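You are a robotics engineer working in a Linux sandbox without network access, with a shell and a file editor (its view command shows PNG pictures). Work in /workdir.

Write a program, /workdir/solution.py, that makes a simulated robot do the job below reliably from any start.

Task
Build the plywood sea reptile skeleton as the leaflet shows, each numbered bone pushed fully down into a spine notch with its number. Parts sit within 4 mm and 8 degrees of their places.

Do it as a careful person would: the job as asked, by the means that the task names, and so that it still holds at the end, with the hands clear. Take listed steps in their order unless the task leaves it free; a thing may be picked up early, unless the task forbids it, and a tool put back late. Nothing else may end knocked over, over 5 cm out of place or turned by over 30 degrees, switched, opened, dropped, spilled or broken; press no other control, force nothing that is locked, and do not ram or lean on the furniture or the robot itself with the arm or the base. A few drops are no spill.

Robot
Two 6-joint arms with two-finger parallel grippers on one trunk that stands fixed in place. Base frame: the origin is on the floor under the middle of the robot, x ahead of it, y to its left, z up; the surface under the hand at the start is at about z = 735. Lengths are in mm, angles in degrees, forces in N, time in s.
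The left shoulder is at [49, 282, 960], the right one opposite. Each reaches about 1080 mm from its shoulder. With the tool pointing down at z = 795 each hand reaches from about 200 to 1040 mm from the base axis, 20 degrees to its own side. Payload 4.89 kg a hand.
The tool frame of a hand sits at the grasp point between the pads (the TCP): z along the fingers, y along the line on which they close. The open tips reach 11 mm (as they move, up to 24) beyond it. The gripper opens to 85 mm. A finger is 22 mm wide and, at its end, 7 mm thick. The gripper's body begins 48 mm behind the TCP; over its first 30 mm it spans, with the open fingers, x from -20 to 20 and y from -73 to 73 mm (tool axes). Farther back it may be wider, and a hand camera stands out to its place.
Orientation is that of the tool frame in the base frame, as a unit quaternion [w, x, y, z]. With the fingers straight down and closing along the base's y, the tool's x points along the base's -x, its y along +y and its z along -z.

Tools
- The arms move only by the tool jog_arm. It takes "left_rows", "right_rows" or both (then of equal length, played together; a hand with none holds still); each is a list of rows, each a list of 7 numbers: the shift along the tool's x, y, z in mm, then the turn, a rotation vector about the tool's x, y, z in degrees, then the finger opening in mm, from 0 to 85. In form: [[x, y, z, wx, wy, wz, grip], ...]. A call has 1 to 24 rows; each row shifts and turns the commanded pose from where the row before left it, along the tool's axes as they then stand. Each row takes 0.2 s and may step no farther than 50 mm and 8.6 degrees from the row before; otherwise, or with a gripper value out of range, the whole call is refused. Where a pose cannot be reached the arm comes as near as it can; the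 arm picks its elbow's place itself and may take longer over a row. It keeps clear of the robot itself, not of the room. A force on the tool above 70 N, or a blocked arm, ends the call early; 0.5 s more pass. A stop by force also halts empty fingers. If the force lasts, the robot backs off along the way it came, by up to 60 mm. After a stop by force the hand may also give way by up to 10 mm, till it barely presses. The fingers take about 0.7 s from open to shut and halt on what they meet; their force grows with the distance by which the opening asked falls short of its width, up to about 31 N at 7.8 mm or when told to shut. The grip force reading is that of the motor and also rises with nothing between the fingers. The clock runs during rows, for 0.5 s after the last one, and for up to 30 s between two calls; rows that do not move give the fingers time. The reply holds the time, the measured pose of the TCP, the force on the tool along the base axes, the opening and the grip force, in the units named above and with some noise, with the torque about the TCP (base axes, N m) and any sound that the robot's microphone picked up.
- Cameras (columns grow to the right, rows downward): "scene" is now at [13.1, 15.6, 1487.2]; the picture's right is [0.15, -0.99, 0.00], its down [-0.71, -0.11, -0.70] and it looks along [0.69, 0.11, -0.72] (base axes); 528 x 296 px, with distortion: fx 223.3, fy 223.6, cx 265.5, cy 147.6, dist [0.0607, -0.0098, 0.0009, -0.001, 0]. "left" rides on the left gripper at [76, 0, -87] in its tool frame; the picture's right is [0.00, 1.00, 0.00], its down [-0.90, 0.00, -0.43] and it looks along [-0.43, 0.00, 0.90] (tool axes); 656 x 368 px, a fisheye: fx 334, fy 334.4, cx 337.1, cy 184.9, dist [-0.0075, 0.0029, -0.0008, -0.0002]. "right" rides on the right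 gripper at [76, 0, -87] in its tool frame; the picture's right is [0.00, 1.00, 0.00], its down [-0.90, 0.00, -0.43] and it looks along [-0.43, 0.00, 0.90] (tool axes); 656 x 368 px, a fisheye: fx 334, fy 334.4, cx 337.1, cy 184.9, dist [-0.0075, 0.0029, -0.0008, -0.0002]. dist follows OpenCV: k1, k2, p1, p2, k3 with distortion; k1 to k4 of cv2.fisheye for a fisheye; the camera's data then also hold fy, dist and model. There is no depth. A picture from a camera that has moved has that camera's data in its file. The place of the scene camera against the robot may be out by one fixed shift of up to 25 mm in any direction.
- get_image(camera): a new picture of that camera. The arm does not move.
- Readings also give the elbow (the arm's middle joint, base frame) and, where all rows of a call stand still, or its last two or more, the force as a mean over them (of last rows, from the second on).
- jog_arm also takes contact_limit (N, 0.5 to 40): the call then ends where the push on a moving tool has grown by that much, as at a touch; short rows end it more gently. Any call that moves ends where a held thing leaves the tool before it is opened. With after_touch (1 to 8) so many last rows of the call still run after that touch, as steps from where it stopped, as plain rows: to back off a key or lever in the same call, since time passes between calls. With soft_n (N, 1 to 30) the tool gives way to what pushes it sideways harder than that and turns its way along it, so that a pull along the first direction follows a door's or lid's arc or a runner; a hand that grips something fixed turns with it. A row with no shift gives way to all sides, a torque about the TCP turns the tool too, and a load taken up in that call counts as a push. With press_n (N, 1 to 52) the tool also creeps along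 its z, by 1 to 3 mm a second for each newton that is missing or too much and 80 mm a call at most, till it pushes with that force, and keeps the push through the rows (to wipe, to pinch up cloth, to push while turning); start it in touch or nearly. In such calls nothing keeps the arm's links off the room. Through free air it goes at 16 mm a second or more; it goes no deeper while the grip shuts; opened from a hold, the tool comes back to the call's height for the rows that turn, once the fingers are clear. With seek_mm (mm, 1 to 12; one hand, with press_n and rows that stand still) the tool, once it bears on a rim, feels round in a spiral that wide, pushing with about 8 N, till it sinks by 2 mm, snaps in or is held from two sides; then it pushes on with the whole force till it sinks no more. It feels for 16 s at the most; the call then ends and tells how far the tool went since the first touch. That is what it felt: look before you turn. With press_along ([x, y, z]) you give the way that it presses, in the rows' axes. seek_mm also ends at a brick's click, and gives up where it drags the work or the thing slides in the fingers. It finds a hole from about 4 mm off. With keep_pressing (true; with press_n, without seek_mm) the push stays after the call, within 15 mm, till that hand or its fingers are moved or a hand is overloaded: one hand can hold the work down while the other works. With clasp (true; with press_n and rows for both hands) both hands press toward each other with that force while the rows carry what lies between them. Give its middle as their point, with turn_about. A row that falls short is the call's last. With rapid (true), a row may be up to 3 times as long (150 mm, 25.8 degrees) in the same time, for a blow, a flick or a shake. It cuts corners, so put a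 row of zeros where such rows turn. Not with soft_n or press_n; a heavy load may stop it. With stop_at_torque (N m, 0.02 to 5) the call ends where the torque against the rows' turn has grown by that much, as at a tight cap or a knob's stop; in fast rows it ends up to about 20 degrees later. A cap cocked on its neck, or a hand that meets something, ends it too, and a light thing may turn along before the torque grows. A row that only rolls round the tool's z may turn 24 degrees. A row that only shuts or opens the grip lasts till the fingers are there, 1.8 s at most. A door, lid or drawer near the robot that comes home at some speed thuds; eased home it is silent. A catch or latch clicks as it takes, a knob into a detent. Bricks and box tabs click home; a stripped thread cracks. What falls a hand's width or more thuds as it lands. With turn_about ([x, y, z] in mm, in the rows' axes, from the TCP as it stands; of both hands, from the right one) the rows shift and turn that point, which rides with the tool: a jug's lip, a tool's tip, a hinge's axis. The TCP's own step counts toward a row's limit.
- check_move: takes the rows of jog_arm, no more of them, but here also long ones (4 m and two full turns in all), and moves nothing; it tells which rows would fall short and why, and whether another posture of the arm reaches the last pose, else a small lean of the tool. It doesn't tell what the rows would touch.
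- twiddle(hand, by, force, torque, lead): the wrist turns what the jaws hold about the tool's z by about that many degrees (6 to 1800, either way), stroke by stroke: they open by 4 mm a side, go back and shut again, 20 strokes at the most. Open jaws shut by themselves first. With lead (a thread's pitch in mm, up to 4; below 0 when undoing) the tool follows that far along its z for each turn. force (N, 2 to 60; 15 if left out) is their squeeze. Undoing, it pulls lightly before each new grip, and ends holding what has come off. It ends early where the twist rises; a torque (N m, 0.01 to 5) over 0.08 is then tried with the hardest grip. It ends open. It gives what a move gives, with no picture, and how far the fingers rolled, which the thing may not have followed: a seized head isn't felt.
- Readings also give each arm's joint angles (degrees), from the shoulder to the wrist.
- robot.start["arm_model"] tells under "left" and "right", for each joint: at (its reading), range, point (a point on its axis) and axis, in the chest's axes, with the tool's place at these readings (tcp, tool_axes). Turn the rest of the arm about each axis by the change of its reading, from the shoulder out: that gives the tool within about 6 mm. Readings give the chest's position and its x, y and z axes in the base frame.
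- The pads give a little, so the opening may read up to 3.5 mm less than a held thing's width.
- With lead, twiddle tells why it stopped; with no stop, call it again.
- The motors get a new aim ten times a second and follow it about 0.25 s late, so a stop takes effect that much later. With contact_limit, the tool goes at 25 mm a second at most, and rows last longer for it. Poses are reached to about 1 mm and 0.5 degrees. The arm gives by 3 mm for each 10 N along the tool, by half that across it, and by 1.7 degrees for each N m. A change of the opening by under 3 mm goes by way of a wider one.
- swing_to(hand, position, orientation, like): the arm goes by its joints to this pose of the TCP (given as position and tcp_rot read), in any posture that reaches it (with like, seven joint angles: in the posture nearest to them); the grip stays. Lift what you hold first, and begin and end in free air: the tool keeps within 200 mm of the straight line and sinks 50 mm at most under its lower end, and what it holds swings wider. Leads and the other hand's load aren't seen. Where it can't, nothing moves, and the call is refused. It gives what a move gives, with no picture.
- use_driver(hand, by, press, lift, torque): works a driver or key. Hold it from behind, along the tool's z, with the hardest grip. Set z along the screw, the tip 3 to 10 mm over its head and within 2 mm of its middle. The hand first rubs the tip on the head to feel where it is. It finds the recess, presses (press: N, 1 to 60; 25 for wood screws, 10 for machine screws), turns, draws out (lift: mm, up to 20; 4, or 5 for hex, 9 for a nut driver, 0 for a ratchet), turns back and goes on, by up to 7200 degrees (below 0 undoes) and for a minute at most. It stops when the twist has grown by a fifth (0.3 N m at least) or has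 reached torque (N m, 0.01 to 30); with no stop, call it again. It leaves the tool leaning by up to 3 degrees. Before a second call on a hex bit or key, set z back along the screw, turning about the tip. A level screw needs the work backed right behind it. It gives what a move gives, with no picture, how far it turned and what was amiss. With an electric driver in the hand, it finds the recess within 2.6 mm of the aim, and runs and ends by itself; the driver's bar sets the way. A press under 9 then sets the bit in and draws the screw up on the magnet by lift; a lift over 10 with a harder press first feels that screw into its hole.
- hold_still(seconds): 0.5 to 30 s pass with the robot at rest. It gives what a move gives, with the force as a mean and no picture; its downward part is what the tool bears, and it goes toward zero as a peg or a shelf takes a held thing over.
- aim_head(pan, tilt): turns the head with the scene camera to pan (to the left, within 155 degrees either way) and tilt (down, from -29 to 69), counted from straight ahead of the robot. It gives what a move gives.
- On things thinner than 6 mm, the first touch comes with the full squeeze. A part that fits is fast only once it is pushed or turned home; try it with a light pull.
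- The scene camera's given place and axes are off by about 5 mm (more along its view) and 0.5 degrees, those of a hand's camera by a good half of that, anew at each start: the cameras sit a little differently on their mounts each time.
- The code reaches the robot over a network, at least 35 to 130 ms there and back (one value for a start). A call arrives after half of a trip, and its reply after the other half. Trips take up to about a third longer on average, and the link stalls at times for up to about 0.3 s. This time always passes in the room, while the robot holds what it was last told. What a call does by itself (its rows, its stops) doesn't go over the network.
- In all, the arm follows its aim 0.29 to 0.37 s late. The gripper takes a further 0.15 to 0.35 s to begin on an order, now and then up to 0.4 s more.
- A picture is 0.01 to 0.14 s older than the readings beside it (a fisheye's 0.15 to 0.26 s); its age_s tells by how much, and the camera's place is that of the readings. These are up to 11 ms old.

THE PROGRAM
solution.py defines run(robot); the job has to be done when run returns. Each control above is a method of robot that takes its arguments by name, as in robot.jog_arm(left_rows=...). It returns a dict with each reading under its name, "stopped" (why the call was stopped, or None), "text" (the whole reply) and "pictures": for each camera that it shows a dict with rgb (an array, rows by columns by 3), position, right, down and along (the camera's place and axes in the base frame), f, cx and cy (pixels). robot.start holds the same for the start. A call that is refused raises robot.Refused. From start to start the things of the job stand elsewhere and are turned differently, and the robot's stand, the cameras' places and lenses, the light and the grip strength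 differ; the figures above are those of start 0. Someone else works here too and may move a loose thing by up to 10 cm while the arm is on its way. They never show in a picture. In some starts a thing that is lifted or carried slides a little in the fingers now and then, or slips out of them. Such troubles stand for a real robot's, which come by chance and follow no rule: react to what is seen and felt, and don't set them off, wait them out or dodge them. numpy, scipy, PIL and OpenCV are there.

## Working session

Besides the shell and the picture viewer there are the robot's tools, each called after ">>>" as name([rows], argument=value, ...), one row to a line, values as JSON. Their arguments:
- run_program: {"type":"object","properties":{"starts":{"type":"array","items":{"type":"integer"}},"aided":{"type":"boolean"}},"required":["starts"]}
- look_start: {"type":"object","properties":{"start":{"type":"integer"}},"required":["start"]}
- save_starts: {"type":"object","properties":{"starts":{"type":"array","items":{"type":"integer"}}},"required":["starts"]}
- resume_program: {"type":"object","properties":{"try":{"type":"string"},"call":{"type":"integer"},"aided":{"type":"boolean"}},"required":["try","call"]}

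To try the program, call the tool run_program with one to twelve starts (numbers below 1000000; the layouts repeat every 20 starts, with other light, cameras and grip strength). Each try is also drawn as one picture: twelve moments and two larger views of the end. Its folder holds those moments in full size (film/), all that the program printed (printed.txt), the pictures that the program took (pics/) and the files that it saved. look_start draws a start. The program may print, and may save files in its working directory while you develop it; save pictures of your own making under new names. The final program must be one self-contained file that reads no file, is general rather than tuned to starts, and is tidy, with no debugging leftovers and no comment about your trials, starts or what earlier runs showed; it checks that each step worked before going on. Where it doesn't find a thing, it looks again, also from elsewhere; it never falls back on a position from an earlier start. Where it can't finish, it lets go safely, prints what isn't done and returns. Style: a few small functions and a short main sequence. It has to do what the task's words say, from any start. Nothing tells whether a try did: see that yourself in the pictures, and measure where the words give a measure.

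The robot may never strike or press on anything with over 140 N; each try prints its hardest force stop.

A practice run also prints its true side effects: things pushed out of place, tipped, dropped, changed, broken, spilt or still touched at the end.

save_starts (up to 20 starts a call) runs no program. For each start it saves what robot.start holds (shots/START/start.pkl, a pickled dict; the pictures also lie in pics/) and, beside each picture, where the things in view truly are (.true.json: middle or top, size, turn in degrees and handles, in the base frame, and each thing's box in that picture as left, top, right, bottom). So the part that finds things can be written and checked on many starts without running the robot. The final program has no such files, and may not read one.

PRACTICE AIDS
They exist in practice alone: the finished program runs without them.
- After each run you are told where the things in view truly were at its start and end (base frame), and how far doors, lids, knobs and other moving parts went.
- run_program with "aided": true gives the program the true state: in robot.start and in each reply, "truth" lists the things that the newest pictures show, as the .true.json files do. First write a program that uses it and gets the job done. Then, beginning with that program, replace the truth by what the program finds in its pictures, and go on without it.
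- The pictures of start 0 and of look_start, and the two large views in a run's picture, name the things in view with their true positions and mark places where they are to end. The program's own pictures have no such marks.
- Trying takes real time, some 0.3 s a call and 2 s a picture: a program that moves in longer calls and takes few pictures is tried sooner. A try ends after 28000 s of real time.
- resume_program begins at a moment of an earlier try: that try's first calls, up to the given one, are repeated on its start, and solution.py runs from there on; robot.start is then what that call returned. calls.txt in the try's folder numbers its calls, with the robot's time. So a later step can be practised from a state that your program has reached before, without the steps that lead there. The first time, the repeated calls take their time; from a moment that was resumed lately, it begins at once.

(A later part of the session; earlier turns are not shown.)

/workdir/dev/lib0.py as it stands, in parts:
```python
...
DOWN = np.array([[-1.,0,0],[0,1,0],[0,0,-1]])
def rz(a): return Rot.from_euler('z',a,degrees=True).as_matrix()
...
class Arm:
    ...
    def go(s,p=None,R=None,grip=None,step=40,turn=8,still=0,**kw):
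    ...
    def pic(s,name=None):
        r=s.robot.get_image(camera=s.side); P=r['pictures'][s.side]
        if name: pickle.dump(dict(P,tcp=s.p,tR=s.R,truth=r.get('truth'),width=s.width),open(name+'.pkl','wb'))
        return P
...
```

>>> run_program(starts=[0,3,5,9], aided=true)

```text
start 0: the program ran to its end; ended at 105 s after 51 calls; force stops 0; side effects: none; picture: runs/006_start0/film.png
truly, at the start (base frame, mm): dark plinth middle [687.0, 156.0, 756.0], turned -97.0 degrees; forked stand middle [854.0, 381.0, 795.0], turned -90.0 degrees; forked stand middle [854.0, 466.0, 795.0], turned -90.0 degrees; long spine middle [853.0, 87.0, 788.0], turned -90.0 degrees; neck bone middle [602.0, -218.0, 765.0], turned -90.0 degrees; neck bone middle [604.0, 467.0, 765.0], turned -90.0 degrees; neck bone middle [664.0, 372.0, 765.0], turned -90.0 degrees; flipper pair middle [789.0, 422.0, 778.0], turned -90.0 degrees; flipper pair middle [724.0, 422.0, 778.0], turned -90.0 degrees; smallest rib middle [662.0, -308.0, 775.0], turned -90.0 degrees; smallest rib middle [664.0, 467.0, 775.0], turned -90.0 degrees; small rib middle [727.0, -208.0, 779.0], turned -90.0 degrees; small rib middle [792.0, -303.0, 779.0], turned -90.0 degrees; large rib middle [727.0, -303.0, 784.0], turned -90.0 degrees; large rib middle [852.0, -199.0, 784.0], turned -90.0 degrees; largest rib middle [792.0, -194.0, 788.0], turned -90.0 degrees
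truly, at the end (base frame, mm): dark plinth middle [687.0, 156.0, 756.0], turned -97.0 degrees; forked stand middle [854.0, 381.0, 795.0], turned -90.0 degrees; forked stand middle [854.0, 466.0, 795.0], turned -90.0 degrees; long spine middle [853.0, 87.0, 788.0], turned -90.0 degrees; neck bone middle [602.0, -218.0, 765.0], turned -90.0 degrees; neck bone middle [604.0, 467.0, 765.0], turned -90.0 degrees; neck bone middle [664.0, 372.0, 765.0], turned -90.0 degrees; flipper pair middle [789.0, 422.0, 778.0], turned -90.0 degrees; flipper pair middle [725.0, 422.0, 778.0], turned -90.0 degrees; smallest rib middle [662.0, -308.0, 775.0], turned -90.0 degrees; smallest rib middle [692.0, 465.0, 760.0], turned -90.0 degrees; small rib middle [727.0, -208.0, 779.0], turned -90.0 degrees; small rib middle [792.0, -304.0, 779.0], turned -90.0 degrees; large rib middle [727.0, -300.0, 784.0], turned -90.0 degrees; large rib middle [852.0, -199.0, 784.0], turned -90.0 degrees; largest rib middle [792.0, -193.0, 788.0], turned -90.0 degrees
flipper pair face left
  at [-0.2 -0.2 43.9] -90.0 0 w 18.4 0.1 F [ 0.3 -0.1 -0.3]  []
  shut [-0.3 -0.3 43.9] -90.0 0 w 4.0 27.1 F [ 0.3 -0.2 -0.5]  []
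  lifted [-0.8  0.2 44. ] -90.0 0 w 4.0 26.8 F [ 0.1 -0.3 -0.6]  []
  carried [-1.   0.2 43.6] 0.0 0 w 4.0 27.0 F [0.1 0.4 0. ]  []
  back [-1.2 -0.5 43.9] -90.0 0 w 4.0 27.3 F [ 0.3 -0.2  0.7]  []
  down [-0.2  0.2 44.1] -90.0 0 w 4.0 26.9 F [1.2 0.5 2.3]  []
neck bone edge left
  at [ 0.1  0.2 33.6] -90.0 0 w 28.0 0.1 F [0.1 0.6 0.5]  []
  shut [ 0.1  0.1 32.8] -90.0 1 w 14.5 31.2 F [-0.7  0.7  0.5]  []
  lifted [-0.3  0.2 32.9] -90.0 1 w 14.5 30.7 F [0.4 0.2 0. ]  []
  carried [-0.4  0.1 33. ] 180.0 1 w 14.5 30.8 F [ 1.1 -0.2  0.7]  []
  back [-0.6  0.2 33.2] -90.0 1 w 14.5 30.4 F [-0.3  0.9 -0.8]  []
  down [-0.8  0.  32.9] -90.0 2 w 14.5 30.4 F [-0.6 -0.1  2.4]  []
smallest rib face left
  at [-1.4 -1.3 41. ] -90.0 0 w 18.3 0.0 F [ 0.   0.2 -0.1]  []
  shut [-1.3  0.  41. ] -90.0 1 w 4.0 27.1 F [-0.8 -0.4 -0.5]  []
  lifted [-1.4  0.4 41.3] -90.0 0 w 4.0 27.0 F [0.4 0.6 0. ]  []
  carried [-1.3  0.2 40.5] 0.0 0 w 4.0 27.0 F [ 0.5 -0.1 -0.4]  []
  back [-1.8  0.3 47.4] -90.0 0 w 4.0 27.0 F [-0.8 -0.8  0.3]  []
  down [-1.9 30.  68.8] -90.0 84 w 0.0 21.9 F [-0.5  0.   0. ] stopped in row 1 (left hand): the held thing left the tool; the commanded pose is now the measured one []
largest rib edge right
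  at [ 1.1 -0.8 54.6] -90.0 0 w 27.5 0.0 F [ 0.  -0.4 -0.5]  []
  shut [ 1.1  0.2 53.6] -90.0 0 w 14.7 31.2 F [-0.1 -0.3  1. ]  []
  lifted [ 1.  -0.2 53.8] -90.0 0 w 14.7 30.9 F [-0.4  0.9  0.6]  []
  carried [ 0.7 -0.2 53.6] 0.0 0 w 14.7 30.6 F [0.1 0.9 0.2]  []
  back [ 1.2 -0.2 53.6] -90.0 0 w 14.7 30.7 F [ 0.1 -0.3 -0.1]  []
  down [ 0.5  0.  54.4] -90.0 1 w 14.7 30.5 F [-0.4 -0.1 -0.6]  []
large rib face right
  at [-1.8  0.1 45.9] -90.0 0 w 17.7 0.2 F [ 0.4  0.4 -0.2]  []
  shut [-1.7  0.1 46. ] -90.0 0 w 4.1 27.7 F [-0.7  0.  -0.3]  []
  lifted [-1.2 -0.4 45.6] -90.0 0 w 4.1 27.6 F [0.4 0.5 0.1]  []
  carried [-1.4 -0.5 46.3] -180.0 0 w 4.1 27.6 F [0.3 0.2 0.3]  []
  back [-1.2 -0.4 45.7] -90.0 0 w 4.1 27.6 F [-0.6  0.  -1. ]  []
  down [-1.9  0.2 46. ] -90.0 0 w 4.1 27.5 F [ 0.5 -0.1 -0.2]  []

start 3: the program ran to its end; ended at 104 s after 51 calls; force stops 0; side effects: none; picture: runs/006_start3/film.png
truly, at the start (base frame, mm): dark plinth middle [618.0, -9.0, 756.0], turned -127.0 degrees; forked stand middle [744.0, 261.0, 795.0], turned -90.0 degrees; forked stand middle [743.0, 346.0, 795.0], turned -90.0 degrees; long spine middle [746.0, -33.0, 788.0], turned -90.0 degrees; neck bone middle [498.0, -341.0, 765.0], turned -90.0 degrees; neck bone middle [493.0, 344.0, 765.0], turned -90.0 degrees; neck bone middle [554.0, 249.0, 765.0], turned -90.0 degrees; flipper pair middle [678.0, 300.0, 778.0], turned -90.0 degrees; flipper pair middle [613.0, 300.0, 778.0], turned -90.0 degrees; smallest rib middle [559.0, -431.0, 775.0], turned -90.0 degrees; smallest rib middle [553.0, 344.0, 775.0], turned -90.0 degrees; small rib middle [623.0, -330.0, 779.0], turned -90.0 degrees; small rib middle [689.0, -425.0, 779.0], turned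 -90.0 degrees; large rib middle [624.0, -425.0, 784.0], turned -90.0 degrees; large rib middle [748.0, -319.0, 784.0], turned -90.0 degrees; largest rib middle [688.0, -315.0, 788.0], turned -90.0 degrees
truly, at the end (base frame, mm): dark plinth middle [618.0, -9.0, 756.0], turned -127.0 degrees; forked stand middle [744.0, 261.0, 795.0], turned -90.0 degrees; forked stand middle [743.0, 346.0, 795.0], turned -90.0 degrees; long spine middle [746.0, -33.0, 788.0], turned -90.0 degrees; neck bone middle [498.0, -341.0, 765.0], turned -90.0 degrees; neck bone middle [471.0, 342.0, 751.0], turned -90.0 degrees; neck bone middle [554.0, 249.0, 765.0], turned -90.0 degrees; flipper pair middle [678.0, 305.0, 778.0], turned -90.0 degrees; flipper pair middle [613.0, 300.0, 778.0], turned -90.0 degrees; smallest rib middle [559.0, -431.0, 775.0], turned -90.0 degrees; smallest rib middle [553.0, 343.0, 775.0], turned -90.0 degrees; small rib middle [623.0, -330.0, 779.0], turned -90.0 degrees; small rib middle [689.0, -425.0, 779.0], turned -90.0 degrees; large rib middle [624.0, -427.0, 784.0], turned -90.0 degrees; large rib middle [748.0, -319.0, 784.0], turned -90.0 degrees; largest rib middle [688.0, -315.0, 788.0], turned -90.0 degrees
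flipper pair face left
  at [ 1.9  0.5 43.2] -90.0 0 w 18.1 0.0 F [ 0.8  0.3 -0.1]  []
  shut [ 1.8  0.5 43.1] -90.0 1 w 4.2 20.0 F [ 1.5 -0.2  0.1]  []
  lifted [ 1.8 -0.5 42.9] -90.0 1 w 4.2 20.1 F [ 0.6 -1.2 -0.1]  []
  carried [ 2.4  0.3 43. ] 0.0 0 w 4.2 20.0 F [-0.4 -0.3 -0.1]  []
  back [ 2.1 -0.3 43. ] -90.0 0 w 4.2 19.9 F [-0.5  0.4  0.2]  []
  down [ 3.2 -0.2 42.3] -90.0 4 w 4.2 20.2 F [-0.2 -0.5 -0.5] stopped in row 3 (left hand): the force on the tool changed by as much as was asked; the commanded pose now lies on the row's line, as far along as the tool got []
neck bone edge left
  at [-2.4  0.9 34.8] -90.0 0 w 28.2 0.0 F [-0.2 -0.8  0.1]  []
  shut [-2.4 -0.1 33.9] -90.0 1 w 14.3 23.9 F [-0.3  0.9 -0.2]  []
  lifted [-1.9  0.  33.6] -90.0 1 w 14.3 23.9 F [0.2 0.9 0. ]  []
  carried [-1.9 -0.  34.3] -180.0 1 w 14.3 23.4 F [0.4 0.  0.3]  []
  back [-2.2  0.3 34.4] -90.0 1 w 14.3 24.0 F [ 0.1 -0.1 -0.9]  []
  down [-2.5  0.2 33.7] -90.0 0 w 14.3 23.9 F [0.8 0.  0.1] stopped in row 3 (left hand): the force on the tool changed by as much as was asked; the commanded pose now lies on the row's line, as far along as the tool got []
smallest rib face left
  at [-1.8  2.1 39.9] -90.0 0 w 18.6 0.1 F [-0.5  1.  -0.6]  []
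  shut [-1.8  0.2 40.2] -90.0 2 w 4.1 20.6 F [ 3.  -0.2  0.1]  []
  lifted [-2.1  0.4 40.4] -90.0 0 w 4.1 20.7 F [ 1.1 -1.2  0.5]  []
  carried [-1.4  0.1 40.4] 0.0 0 w 4.1 20.2 F [ 0.3 -0.5 -0.7]  []
  back [-1.5 -0.2 40.3] -90.0 0 w 4.1 20.2 F [ 0.   0.1 -0.8]  []
  down [-2.4  0.5 40.5] -90.0 1 w 4.1 20.5 F [ 1.7  0.9 -0.2]  []
largest rib edge right
  at [ 0.1  0.7 56.4] -90.0 0 w 28.3 0.1 F [ 0.4  1.1 -0.3]  []
  shut [ 0.1  0.7 55.3] -90.0 1 w 14.9 23.9 F [ 0.9 -0.2 -0.3]  []
  lifted [ 0.6  0.6 55.5] -90.0 1 w 14.9 23.6 F [-0.1  0.  -0.3]  []
  carried [-0.2  0.  55.7] 0.0 0 w 14.9 24.0 F [0.8 0.  0. ]  []
  back [-0.4  0.4 55.6] -89.0 0 w 14.9 23.9 F [-0.1  0.4 -0.2]  []
  down [-0.2  0.4 55. ] -90.0 0 w 14.6 23.8 F [-0.2 -1.4  1.1]  []
large rib face right
  at [ 2.5  0.6 47.5] -90.0 0 w 17.6 0.0 F [-0.9 -0.1  0.6]  []
  shut [ 2.6  0.4 47.6] -90.0 0 w 4.2 20.5 F [-0.3  0.2  0. ]  []
  lifted [ 2.2 -0.5 47.5] -90.0 0 w 4.2 20.0 F [-0.6  0.1 -0.4]  []
  carried [ 2.8 -0.6 47.4] -179.0 0 w 4.2 20.4 F [ 0.6 -0.2  0.1]  []
  back [ 3.2 -0.3 47.9] -90.0 0 w 4.2 20.4 F [-0.2 -0.5 -0.3]  []
  down [ 2.7 -0.7 47.8] -90.0 1 w 4.2 20.4 F [0.2 0.1 1.8]  []

start 5: the program ran to its end; ended at 106 s after 51 calls; force stops 0; side effects: none; picture: runs/006_start5/film.png
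truly, at the start (base frame, mm): dark plinth middle [460.0, 38.0, 753.0], turned -61.0 degrees; forked stand middle [807.0, 250.0, 795.0], turned -90.0 degrees; forked stand middle [807.0, 335.0, 795.0], turned -90.0 degrees; long spine middle [807.0, -44.0, 788.0], turned -90.0 degrees; neck bone middle [558.0, -350.0, 765.0], turned -90.0 degrees; neck bone middle [557.0, 335.0, 765.0], turned -90.0 degrees; neck bone middle [617.0, 240.0, 765.0], turned -90.0 degrees; flipper pair middle [742.0, 290.0, 778.0], turned -90.0 degrees; flipper pair middle [677.0, 290.0, 778.0], turned -90.0 degrees; smallest rib middle [618.0, -440.0, 775.0], turned -90.0 degrees; smallest rib middle [617.0, 335.0, 775.0], turned -90.0 degrees; small rib middle [683.0, -340.0, 779.0], turned -90.0 degrees; small rib middle [748.0, -435.0, 779.0], turned -90.0 degrees; large rib middle [683.0, -435.0, 784.0], turned -90.0 degrees; large rib middle [808.0, -330.0, 784.0], turned -90.0 degrees; largest rib middle [748.0, -325.0, 788.0], turned -90.0 degrees
truly, at the end (base frame, mm): dark plinth middle [460.0, 38.0, 753.0], turned -61.0 degrees; forked stand middle [807.0, 250.0, 795.0], turned -90.0 degrees; forked stand middle [807.0, 335.0, 795.0], turned -90.0 degrees; long spine middle [807.0, -44.0, 788.0], turned -90.0 degrees; neck bone middle [558.0, -350.0, 765.0], turned -90.0 degrees; neck bone middle [557.0, 334.0, 765.0], turned -90.0 degrees; neck bone middle [617.0, 240.0, 765.0], turned -90.0 degrees; flipper pair middle [742.0, 289.0, 778.0], turned -90.0 degrees; flipper pair middle [677.0, 290.0, 778.0], turned -90.0 degrees; smallest rib middle [618.0, -440.0, 775.0], turned -90.0 degrees; smallest rib middle [617.0, 334.0, 775.0], turned -90.0 degrees; small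 rib middle [683.0, -340.0, 779.0], turned -90.0 degrees; small rib middle [748.0, -435.0, 779.0], turned -90.0 degrees; large rib middle [683.0, -435.0, 784.0], turned -90.0 degrees; large rib middle [808.0, -330.0, 784.0], turned -90.0 degrees; largest rib middle [748.0, -325.0, 788.0], turned -90.0 degrees
flipper pair face left
  at [ 0.1  0.6 42.8] -90.0 0 w 17.6 0.1 F [-0.1  0.8  0.3]  []
  shut [ 0.1 -0.3 42.7] -90.0 0 w 3.7 29.7 F [ 0.4 -0.1  0.5]  []
  lifted [ 0.   0.1 43.4] -90.0 0 w 3.7 29.8 F [-0.4 -0.1 -0.3]  []
  carried [ 0.2  0.3 43.2] 0.0 0 w 3.7 29.9 F [-0.5  0.4 -1. ]  []
  back [-0.5 -0.1 42.2] -90.0 0 w 3.7 30.0 F [1.5 0.5 0.4]  []
  down [-0.5 -0.3 42.9] -90.0 0 w 3.7 29.6 F [0.1 0.4 0.8]  []
neck bone edge left
  at [ 0.4 -0.3 34.6] -90.0 0 w 27.8 0.0 F [-0.7  0.8 -0.3]  []
  shut [ 0.4 -0.3 33.5] -90.0 1 w 14.5 33.4 F [ 0.4 -0.1  0.2]  []
  lifted [ 0.5 -0.1 33.5] -90.0 1 w 14.5 34.0 F [0.8 0.3 0.5]  []
  carried [ 1.  -0.1 33.7] -180.0 1 w 14.5 34.1 F [-0.4  0.   0.6]  []
  back [ 1.2 -0.1 33.9] -90.0 1 w 14.5 34.9 F [0.5 0.2 0.5]  []
  down [ 0.5 -0.  33.2] -90.0 1 w 14.5 33.9 F [ 0.5 -0.8  1.7]  []
smallest rib face left
  at [ 0.1 -0.9 39.1] -90.0 0 w 18.3 0.1 F [ 0.3 -0.7  0.2]  []
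  shut [ 0.1 -0.4 39.1] -90.0 1 w 4.5 29.7 F [-0.8 -0.4 -0.2]  []
  lifted [-1.00e-01 -7.00e-01  1.55e+02] -90.0 0 w 0.0 25.0 F [-0.4  0.1 -0.3] stopped in row 6 (left hand): the held thing left the tool; the commanded pose is now the measured one []
  carried [-66.2 215.4 193.8] -90.0 0 w 0.0 24.3 F [ 0.  -0.8  0.1]  []
  back [ 9.000e-01 -1.000e-01  1.745e+02] -90.0 0 w 0.0 24.8 F [ 0.8  0.  -0.6]  []
  down [-1.1 -0.8 54.6] -90.0 1 w 0.0 24.2 F [-0.4 -0.5  2.9] stopped in row 2 (left hand): the force on the tool changed by as much as was asked; the commanded pose now lies on the row's line, as far along as the tool got []
largest rib edge right
  at [-0.2 -0.  56.2] -90.0 0 w 27.6 0.1 F [-0.5  0.5  0.1]  []
  shut [-0.2  0.  55. ] -90.0 0 w 14.2 33.7 F [-0.5 -1.   0.1]  []
  lifted [-0.6 -0.1 55.3] -90.0 0 w 14.2 33.5 F [-0.3 -0.2  0. ]  []
  carried [-0.8 -0.1 55.8] 0.0 0 w 14.2 34.0 F [-0.3 -0.2  0. ]  []
  back [ 0.3  0.3 55.1] -90.0 0 w 14.2 33.4 F [-0.1 -0.2  0.4]  []
  down [ 0.  -0.4 55.4] -90.0 0 w 14.2 33.6 F [-0.7  0.  -0.6]  []
large rib face right
  at [-0.5 -0.5 47.6] -90.0 0 w 18.6 0.0 F [ 0.4  0.  -0.8]  []
  shut [-0.5 -0.4 47.5] -90.0 0 w 4.1 29.8 F [1.  0.6 0.6]  []
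  lifted [-0.4 -0.1 47.9] -90.0 0 w 4.1 30.2 F [0.2 0.2 1.2]  []
  carried [-0.2  0.2 47.1] -180.0 0 w 4.1 30.2 F [ 0.   0.3 -0.1]  []
  back [-0.  -0.5 47.6] -90.0 0 w 4.1 30.3 F [ 0.   0.7 -0.3]  []
  down [-0.1  0.1 47.2] -90.0 0 w 4.1 29.8 F [ 0.1  0.2 -0.5]  []

start 9: the program ran to its end; ended at 101 s after 51 calls; force stops 0; side effects: none; picture: runs/006_start9/film.png
truly, at the start (base frame, mm): dark plinth middle [455.0, -13.0, 756.0], turned 68.0 degrees; forked stand middle [715.0, 421.0, 795.0], turned -88.0 degrees; forked stand middle [712.0, 506.0, 795.0], turned -88.0 degrees; long spine middle [726.0, 127.0, 788.0], turned -88.0 degrees; neck bone middle [487.0, -187.0, 765.0], turned -88.0 degrees; neck bone middle [462.0, 497.0, 765.0], turned -88.0 degrees; neck bone middle [526.0, 404.0, 765.0], turned -88.0 degrees; flipper pair middle [649.0, 459.0, 778.0], turned -88.0 degrees; flipper pair middle [584.0, 456.0, 778.0], turned -88.0 degrees; smallest rib middle [551.0, -275.0, 775.0], turned -88.0 degrees; smallest rib middle [522.0, 499.0, 775.0], turned -88.0 degrees; small rib middle [612.0, -173.0, 779.0], turned -88.0 degrees; small rib middle [680.0, -265.0, 779.0], turned -88.0 degrees; large rib middle [615.0, -268.0, 784.0], turned -88.0 degrees; large rib middle [736.0, -158.0, 784.0], turned -88.0 degrees; largest rib middle [676.0, -156.0, 788.0], turned -88.0 degrees
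truly, at the end (base frame, mm): dark plinth middle [455.0, -13.0, 756.0], turned 68.0 degrees; forked stand middle [715.0, 421.0, 795.0], turned -88.0 degrees; forked stand middle [712.0, 506.0, 795.0], turned -88.0 degrees; long spine middle [726.0, 127.0, 788.0], turned -88.0 degrees; neck bone middle [487.0, -187.0, 765.0], turned -88.0 degrees; neck bone middle [443.0, 495.0, 752.0], turned -88.0 degrees; neck bone middle [526.0, 404.0, 765.0], turned -88.0 degrees; flipper pair middle [649.0, 460.0, 778.0], turned -88.0 degrees; flipper pair middle [584.0, 456.0, 778.0], turned -88.0 degrees; smallest rib middle [551.0, -275.0, 775.0], turned -88.0 degrees; smallest rib middle [522.0, 499.0, 775.0], turned -88.0 degrees; small rib middle [612.0, -173.0, 779.0], turned -88.0 degrees; small rib middle [680.0, -265.0, 779.0], turned -88.0 degrees; large rib middle [615.0, -270.0, 784.0], turned -88.0 degrees; large rib middle [736.0, -158.0, 784.0], turned -88.0 degrees; largest rib middle [676.0, -155.0, 788.0], turned -88.0 degrees
flipper pair face left
  at [ 1.4 -1.  43.9] -88.0 0 w 18.5 0.0 F [ 0.  -0.4  0.1]  []
  shut [ 1.5 -0.7 44. ] -88.0 1 w 4.2 31.8 F [-1.5 -0.4 -0.8]  []
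  lifted [ 1.2 -0.2 43.9] -88.0 0 w 4.2 32.4 F [-0.3  0.3  0.2]  []
  carried [ 1.2  0.  43.8] 0.0 0 w 4.2 32.1 F [-0.6 -0.5 -0.5]  []
  back [ 0.9 -0.1 43.7] -88.0 0 w 4.2 31.9 F [ 0.7 -0.3  0.1]  []
  down [ 0.9  0.5 43.8] -88.0 0 w 4.2 32.1 F [-0.1  1.6  4.9]  []
neck bone edge left
  at [-1.2  0.7 30.9] -88.0 0 w 28.0 0.0 F [-0.6  0.3  0.2]  []
  shut [-1.2 -0.3 30. ] -88.0 1 w 14.8 35.7 F [ 0.6 -0.4  0.3]  []
  lifted [-1.2 -0.1 30.5] -88.0 1 w 14.8 35.9 F [-0.2  0.1 -0.4]  []
  carried [-1.5 -0.4 30.7] 180.0 1 w 14.8 35.6 F [0.1 0.6 0. ]  []
  back [-2.1 -0.3 30. ] -88.0 1 w 14.8 35.8 F [-0.5 -0.2 -0.2]  []
  down [-1.4 -0.2 29.9] -88.0 0 w 14.8 36.0 F [-0.4  0.1  1.2] stopped in row 3 (left hand): the force on the tool changed by as much as was asked; the commanded pose now lies on the row's line, as far along as the tool got []
smallest rib face left
  at [ 0.1  1.2 38.8] -88.0 0 w 17.3 0.0 F [0.5 0.  0.2]  []
  shut [ 0.1  0.5 39.2] -88.0 1 w 4.2 31.8 F [ 3.  -0.6  0.2]  []
  lifted [-0.1  0.6 38.6] -88.0 0 w 4.2 32.2 F [-0.1  0.1  0.1]  []
  carried [ 0.1 -0.5 39.6] 0.0 0 w 4.2 32.0 F [ 0.3  0.3 -1. ]  []
  back [ 0.7  0.3 38.6] -88.0 0 w 4.2 32.0 F [-0.3  0.4  0.7]  []
  down [ 0.6 -0.3 39.4] -88.0 0 w 4.2 31.9 F [ 0.   0.4 -0.5]  []
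largest rib edge right
  at [ 0.5  1.9 58.8] -88.0 0 w 27.7 0.1 F [ 0.6 -0.5  1.1]  []
  shut [ 0.5  0.9 57. ] -88.0 2 w 14.7 35.7 F [-0.6 -0.2  1.5]  []
  lifted [ 0.2  1.1 57.6] -88.0 2 w 14.7 35.8 F [-0.3 -0.3 -0.2]  []
  carried [ 0.2  1.1 57.7] 0.0 1 w 14.7 35.2 F [ 0.1 -0.6 -0.1]  []
  back [-0.   0.7 57.5] -88.0 2 w 14.7 35.9 F [0.3 0.5 0. ]  []
  down [ 0.   0.5 57.3] -88.0 1 w 14.7 35.3 F [0.4 1.1 1. ] stopped in row 3 (right hand): the force on the tool changed by as much as was asked; the commanded pose now lies on the row's line, as far along as the tool got []
large rib face right
  at [ 0.1 -0.6 50.6] -88.0 0 w 18.4 0.1 F [ 0.4 -1.3  0.6]  []
  shut [ 0.1 -0.5 50.6] -88.0 1 w 4.0 31.7 F [ 0.5 -0.4 -1.4]  []
  lifted [ 0.3 -0.  50.7] -88.0 0 w 4.0 32.0 F [ 0.  -0.6  0.2]  []
  carried [ 0.2 -0.2 50.7] -180.0 0 w 4.0 32.1 F [-0.7  0.2  0.4]  []
  back [-0.2  0.1 49.9] -88.0 1 w 4.0 31.9 F [-0.2  0.7 -0.4]  []
  down [ 0.1 -0.5 50.5] -88.0 1 w 4.0 32.1 F [ 1.  -1.1  2.9]  []
```

```bash
cd /workdir; ls runs; for d in runs/00[6-9]*; do echo $d; cat $d/printed.txt; done | cut -c1-140 | head -90
```

```text
002_start1
003_start16
004_start16
005_start16
006_start0
006_start3
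006_start5
006_start9
runs/006_start0
flipper pair face left
  at [-0.2 -0.2 43.9] -90.0 0 w 18.4 0.1 F [ 0.3 -0.1 -0.3]  []
  shut [-0.3 -0.3 43.9] -90.0 0 w 4.0 27.1 F [ 0.3 -0.2 -0.5]  []
  lifted [-0.8  0.2 44. ] -90.0 0 w 4.0 26.8 F [ 0.1 -0.3 -0.6]  []
  carried [-1.   0.2 43.6] 0.0 0 w 4.0 27.0 F [0.1 0.4 0. ]  []
  back [-1.2 -0.5 43.9] -90.0 0 w 4.0 27.3 F [ 0.3 -0.2  0.7]  []
  down [-0.2  0.2 44.1] -90.0 0 w 4.0 26.9 F [1.2 0.5 2.3]  []
neck bone edge left
  at [ 0.1  0.2 33.6] -90.0 0 w 28.0 0.1 F [0.1 0.6 0.5]  []
  shut [ 0.1  0.1 32.8] -90.0 1 w 14.5 31.2 F [-0.7  0.7  0.5]  []
  lifted [-0.3  0.2 32.9] -90.0 1 w 14.5 30.7 F [0.4 0.2 0. ]  []
  carried [-0.4  0.1 33. ] 180.0 1 w 14.5 30.8 F [ 1.1 -0.2  0.7]  []
  back [-0.6  0.2 33.2] -90.0 1 w 14.5 30.4 F [-0.3  0.9 -0.8]  []
  down [-0.8  0.  32.9] -90.0 2 w 14.5 30.4 F [-0.6 -0.1  2.4]  []
smallest rib face left
  at [-1.4 -1.3 41. ] -90.0 0 w 18.3 0.0 F [ 0.   0.2 -0.1]  []
  shut [-1.3  0.  41. ] -90.0 1 w 4.0 27.1 F [-0.8 -0.4 -0.5]  []
  lifted [-1.4  0.4 41.3] -90.0 0 w 4.0 27.0 F [0.4 0.6 0. ]  []
  carried [-1.3  0.2 40.5] 0.0 0 w 4.0 27.0 F [ 0.5 -0.1 -0.4]  []
  back [-1.8  0.3 47.4] -90.0 0 w 4.0 27.0 F [-0.8 -0.8  0.3]  []
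  down [-1.9 30.  68.8] -90.0 84 w 0.0 21.9 F [-0.5  0.   0. ] stopped in row 1 (left hand): the held thing left the tool; the commanded pos
largest rib edge right
  at [ 1.1 -0.8 54.6] -90.0 0 w 27.5 0.0 F [ 0.  -0.4 -0.5]  []
  shut [ 1.1  0.2 53.6] -90.0 0 w 14.7 31.2 F [-0.1 -0.3  1. ]  []
  lifted [ 1.  -0.2 53.8] -90.0 0 w 14.7 30.9 F [-0.4  0.9  0.6]  []
  carried [ 0.7 -0.2 53.6] 0.0 0 w 14.7 30.6 F [0.1 0.9 0.2]  []
  back [ 1.2 -0.2 53.6] -90.0 0 w 14.7 30.7 F [ 0.1 -0.3 -0.1]  []
  down [ 0.5  0.  54.4] -90.0 1 w 14.7 30.5 F [-0.4 -0.1 -0.6]  []
large rib face right
  at [-1.8  0.1 45.9] -90.0 0 w 17.7 0.2 F [ 0.4  0.4 -0.2]  []
  shut [-1.7  0.1 46. ] -90.0 0 w 4.1 27.7 F [-0.7  0.  -0.3]  []
  lifted [-1.2 -0.4 45.6] -90.0 0 w 4.1 27.6 F [0.4 0.5 0.1]  []
  carried [-1.4 -0.5 46.3] -180.0 0 w 4.1 27.6 F [0.3 0.2 0.3]  []
  back [-1.2 -0.4 45.7] -90.0 0 w 4.1 27.6 F [-0.6  0.  -1. ]  []
  down [-1.9  0.2 46. ] -90.0 0 w 4.1 27.5 F [ 0.5 -0.1 -0.2]  []
runs/006_start3
flipper pair face left
  at [ 1.9  0.5 43.2] -90.0 0 w 18.1 0.0 F [ 0.8  0.3 -0.1]  []
  shut [ 1.8  0.5 43.1] -90.0 1 w 4.2 20.0 F [ 1.5 -0.2  0.1]  []
  lifted [ 1.8 -0.5 42.9] -90.0 1 w 4.2 20.1 F [ 0.6 -1.2 -0.1]  []
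  carried [ 2.4  0.3 43. ] 0.0 0 w 4.2 20.0 F [-0.4 -0.3 -0.1]  []
  back [ 2.1 -0.3 43. ] -90.0 0 w 4.2 19.9 F [-0.5  0.4  0.2]  []
  down [ 3.2 -0.2 42.3] -90.0 4 w 4.2 20.2 F [-0.2 -0.5 -0.5] stopped in row 3 (left hand): the force on the tool changed by as much as was 
neck bone edge left
  at [-2.4  0.9 34.8] -90.0 0 w 28.2 0.0 F [-0.2 -0.8  0.1]  []
  shut [-2.4 -0.1 33.9] -90.0 1 w 14.3 23.9 F [-0.3  0.9 -0.2]  []
  lifted [-1.9  0.  33.6] -90.0 1 w 14.3 23.9 F [0.2 0.9 0. ]  []
  carried [-1.9 -0.  34.3] -180.0 1 w 14.3 23.4 F [0.4 0.  0.3]  []
  back [-2.2  0.3 34.4] -90.0 1 w 14.3 24.0 F [ 0.1 -0.1 -0.9]  []
  down [-2.5  0.2 33.7] -90.0 0 w 14.3 23.9 F [0.8 0.  0.1] stopped in row 3 (left hand): the force on the tool changed by as much as was as
smallest rib face left
  at [-1.8  2.1 39.9] -90.0 0 w 18.6 0.1 F [-0.5  1.  -0.6]  []
  shut [-1.8  0.2 40.2] -90.0 2 w 4.1 20.6 F [ 3.  -0.2  0.1]  []
  lifted [-2.1  0.4 40.4] -90.0 0 w 4.1 20.7 F [ 1.1 -1.2  0.5]  []
  carried [-1.4  0.1 40.4] 0.0 0 w 4.1 20.2 F [ 0.3 -0.5 -0.7]  []
  back [-1.5 -0.2 40.3] -90.0 0 w 4.1 20.2 F [ 0.   0.1 -0.8]  []
  down [-2.4  0.5 40.5] -90.0 1 w 4.1 20.5 F [ 1.7  0.9 -0.2]  []
largest rib edge right
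  at [ 0.1  0.7 56.4] -90.0 0 w 28.3 0.1 F [ 0.4  1.1 -0.3]  []
  shut [ 0.1  0.7 55.3] -90.0 1 w 14.9 23.9 F [ 0.9 -0.2 -0.3]  []
  lifted [ 0.6  0.6 55.5] -90.0 1 w 14.9 23.6 F [-0.1  0.  -0.3]  []
  carried [-0.2  0.  55.7] 0.0 0 w 14.9 24.0 F [0.8 0.  0. ]  []
  back [-0.4  0.4 55.6] -89.0 0 w 14.9 23.9 F [-0.1  0.4 -0.2]  []
  down [-0.2  0.4 55. ] -90.0 0 w 14.6 23.8 F [-0.2 -1.4  1.1]  []
large rib face right
  at [ 2.5  0.6 47.5] -90.0 0 w 17.6 0.0 F [-0.9 -0.1  0.6]  []
  shut [ 2.6  0.4 47.6] -90.0 0 w 4.2 20.5 F [-0.3  0.2  0. ]  []
  lifted [ 2.2 -0.5 47.5] -90.0 0 w 4.2 20.0 F [-0.6  0.1 -0.4]  []
  carried [ 2.8 -0.6 47.4] -179.0 0 w 4.2 20.4 F [ 0.6 -0.2  0.1]  []
  back [ 3.2 -0.3 47.9] -90.0 0 w 4.2 20.4 F [-0.2 -0.5 -0.3]  []
  down [ 2.7 -0.7 47.8] -90.0 1 w 4.2 20.4 F [0.2 0.1 1.8]  []
runs/006_start5
flipper pair face left
  at [ 0.1  0.6 42.8] -90.0 0 w 17.6 0.1 F [-0.1  0.8  0.3]  []
  shut [ 0.1 -0.3 42.7] -90.0 0 w 3.7 29.7 F [ 0.4 -0.1  0.5]  []
  lifted [ 0.   0.1 43.4] -90.0 0 w 3.7 29.8 F [-0.4 -0.1 -0.3]  []
  carried [ 0.2  0.3 43.2] 0.0 0 w 3.7 29.9 F [-0.5  0.4 -1. ]  []
  back [-0.5 -0.1 42.2] -90.0 0 w 3.7 30.0 F [1.5 0.5 0.4]  []
  down [-0.5 -0.3 42.9] -90.0 0 w 3.7 29.6 F [0.1 0.4 0.8]  []
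neck bone edge left
  at [ 0.4 -0.3 34.6] -90.0 0 w 27.8 0.0 F [-0.7  0.8 -0.3]  []
  shut [ 0.4 -0.3 33.5] -90.0 1 w 14.5 33.4 F [ 0.4 -0.1  0.2]  []
  lifted [ 0.5 -0.1 33.5] -90.0 1 w 14.5 34.0 F [0.8 0.3 0.5]  []
  carried [ 1.  -0.1 33.7] -180.0 1 w 14.5 34.1 F [-0.4  0.   0.6]  []
  back [ 1.2 -0.1 33.9] -90.0 1 w 14.5 34.9 F [0.5 0.2 0.5]  []
  down [ 0.5 -0.  33.2] -90.0 1 w 14.5 33.9 F [ 0.5 -0.8  1.7]  []
smallest rib face left
  at [ 0.1 -0.9 39.1] -90.0 0 w 18.3 0.1 F [ 0.3 -0.7  0.2]  []
  shut [ 0.1 -0.4 39.1] -90.0 1 w 4.5 29.7 F [-0.8 -0.4 -0.2]  []
```

```bash
cd /workdir
cat > dev/e4.py <<'EOF'
def run(robot):
    L=Arm(robot,'left'); Rr=Arm(robot,'right')
    T=robot.start['truth']; log=open('log.txt','w')
    def rel(A,name):
        c=[t for t in A.r['truth'] if t['name']==name]
        if not c: return np.zeros(3),0
        t=min(c,key=lambda t:np.linalg.norm(np.array(t['centre'])-A.p))
        return A.R.T@(np.array(t['centre'])-A.p),t['tilt']
    def trial(A,t,k):
        name=t['name']; c=np.array(t['centre']); top=t['foot_top_z'][1]
        sg=1 if A.side=='left' else -1
        edge=(k%3==2) and 'stand' not in name
        R=rz(t['yaw']+90+(0 if edge else -90*sg))@DOWN
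        z=top+(10 if edge else 7)
        A.go([c[0],c[1],900],R,grip=28 if edge else 18); A.go(A.cp+np.array([c[0],c[1],z])-A.p,step=25,still=1)
        A.go(grip=0); r0,t0=rel(A,name); tt=A.r['time']; p0=A.cp.copy()
        e=np.array([430+35*k,sg*(60+20*(k%3)),900])
        way=[p0+[0,0,40],p0+[0,0,80],[c[0],c[1],950]]+[np.array([c[0],c[1],950])*(1-f)+f*(e+[0,0,50]) for f in (.33,.66,1)]+[e,e,e,e+[0,0,-10]]
        out=[]
        for p in way:
            A.go(p,step=25); r,tl=rel(A,name); d=r-r0
            out.append(f"{A.r['time']-tt:.1f}s"+(f" {d.round(0)} t{tl} w{A.width} {(A.r['stopped'] or '')[:70]}" if np.abs(d).max()>1.9 or tl>2 else ''))
            if A.width<2: break
        print(k,A.side,name,'edge' if edge else 'face',f'T{tt:.0f}',' | '.join(out),file=log)
        A.go(grip=30); A.go(A.cp+[0,0,40])
    B=[t for t in T if t['size'][1]==4 and 'spine' not in t['name']]; yc=[t for t in T if 'spine' in t['name']][0]['centre'][1]
    for k,t in enumerate([t for t in B if t['centre'][1]>yc]): trial(L,t,k)
    L.go([500,400,1000],DOWN)
    for k,t in enumerate([t for t in B if t['centre'][1]<yc]): trial(Rr,t,k)
    Rr.go([560,-60,1000],DOWN,grip=85); Rr.pic('end')
EOF
cat dev/lib0.py dev/e4.py > solution.py
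```

```text
(no output)
```

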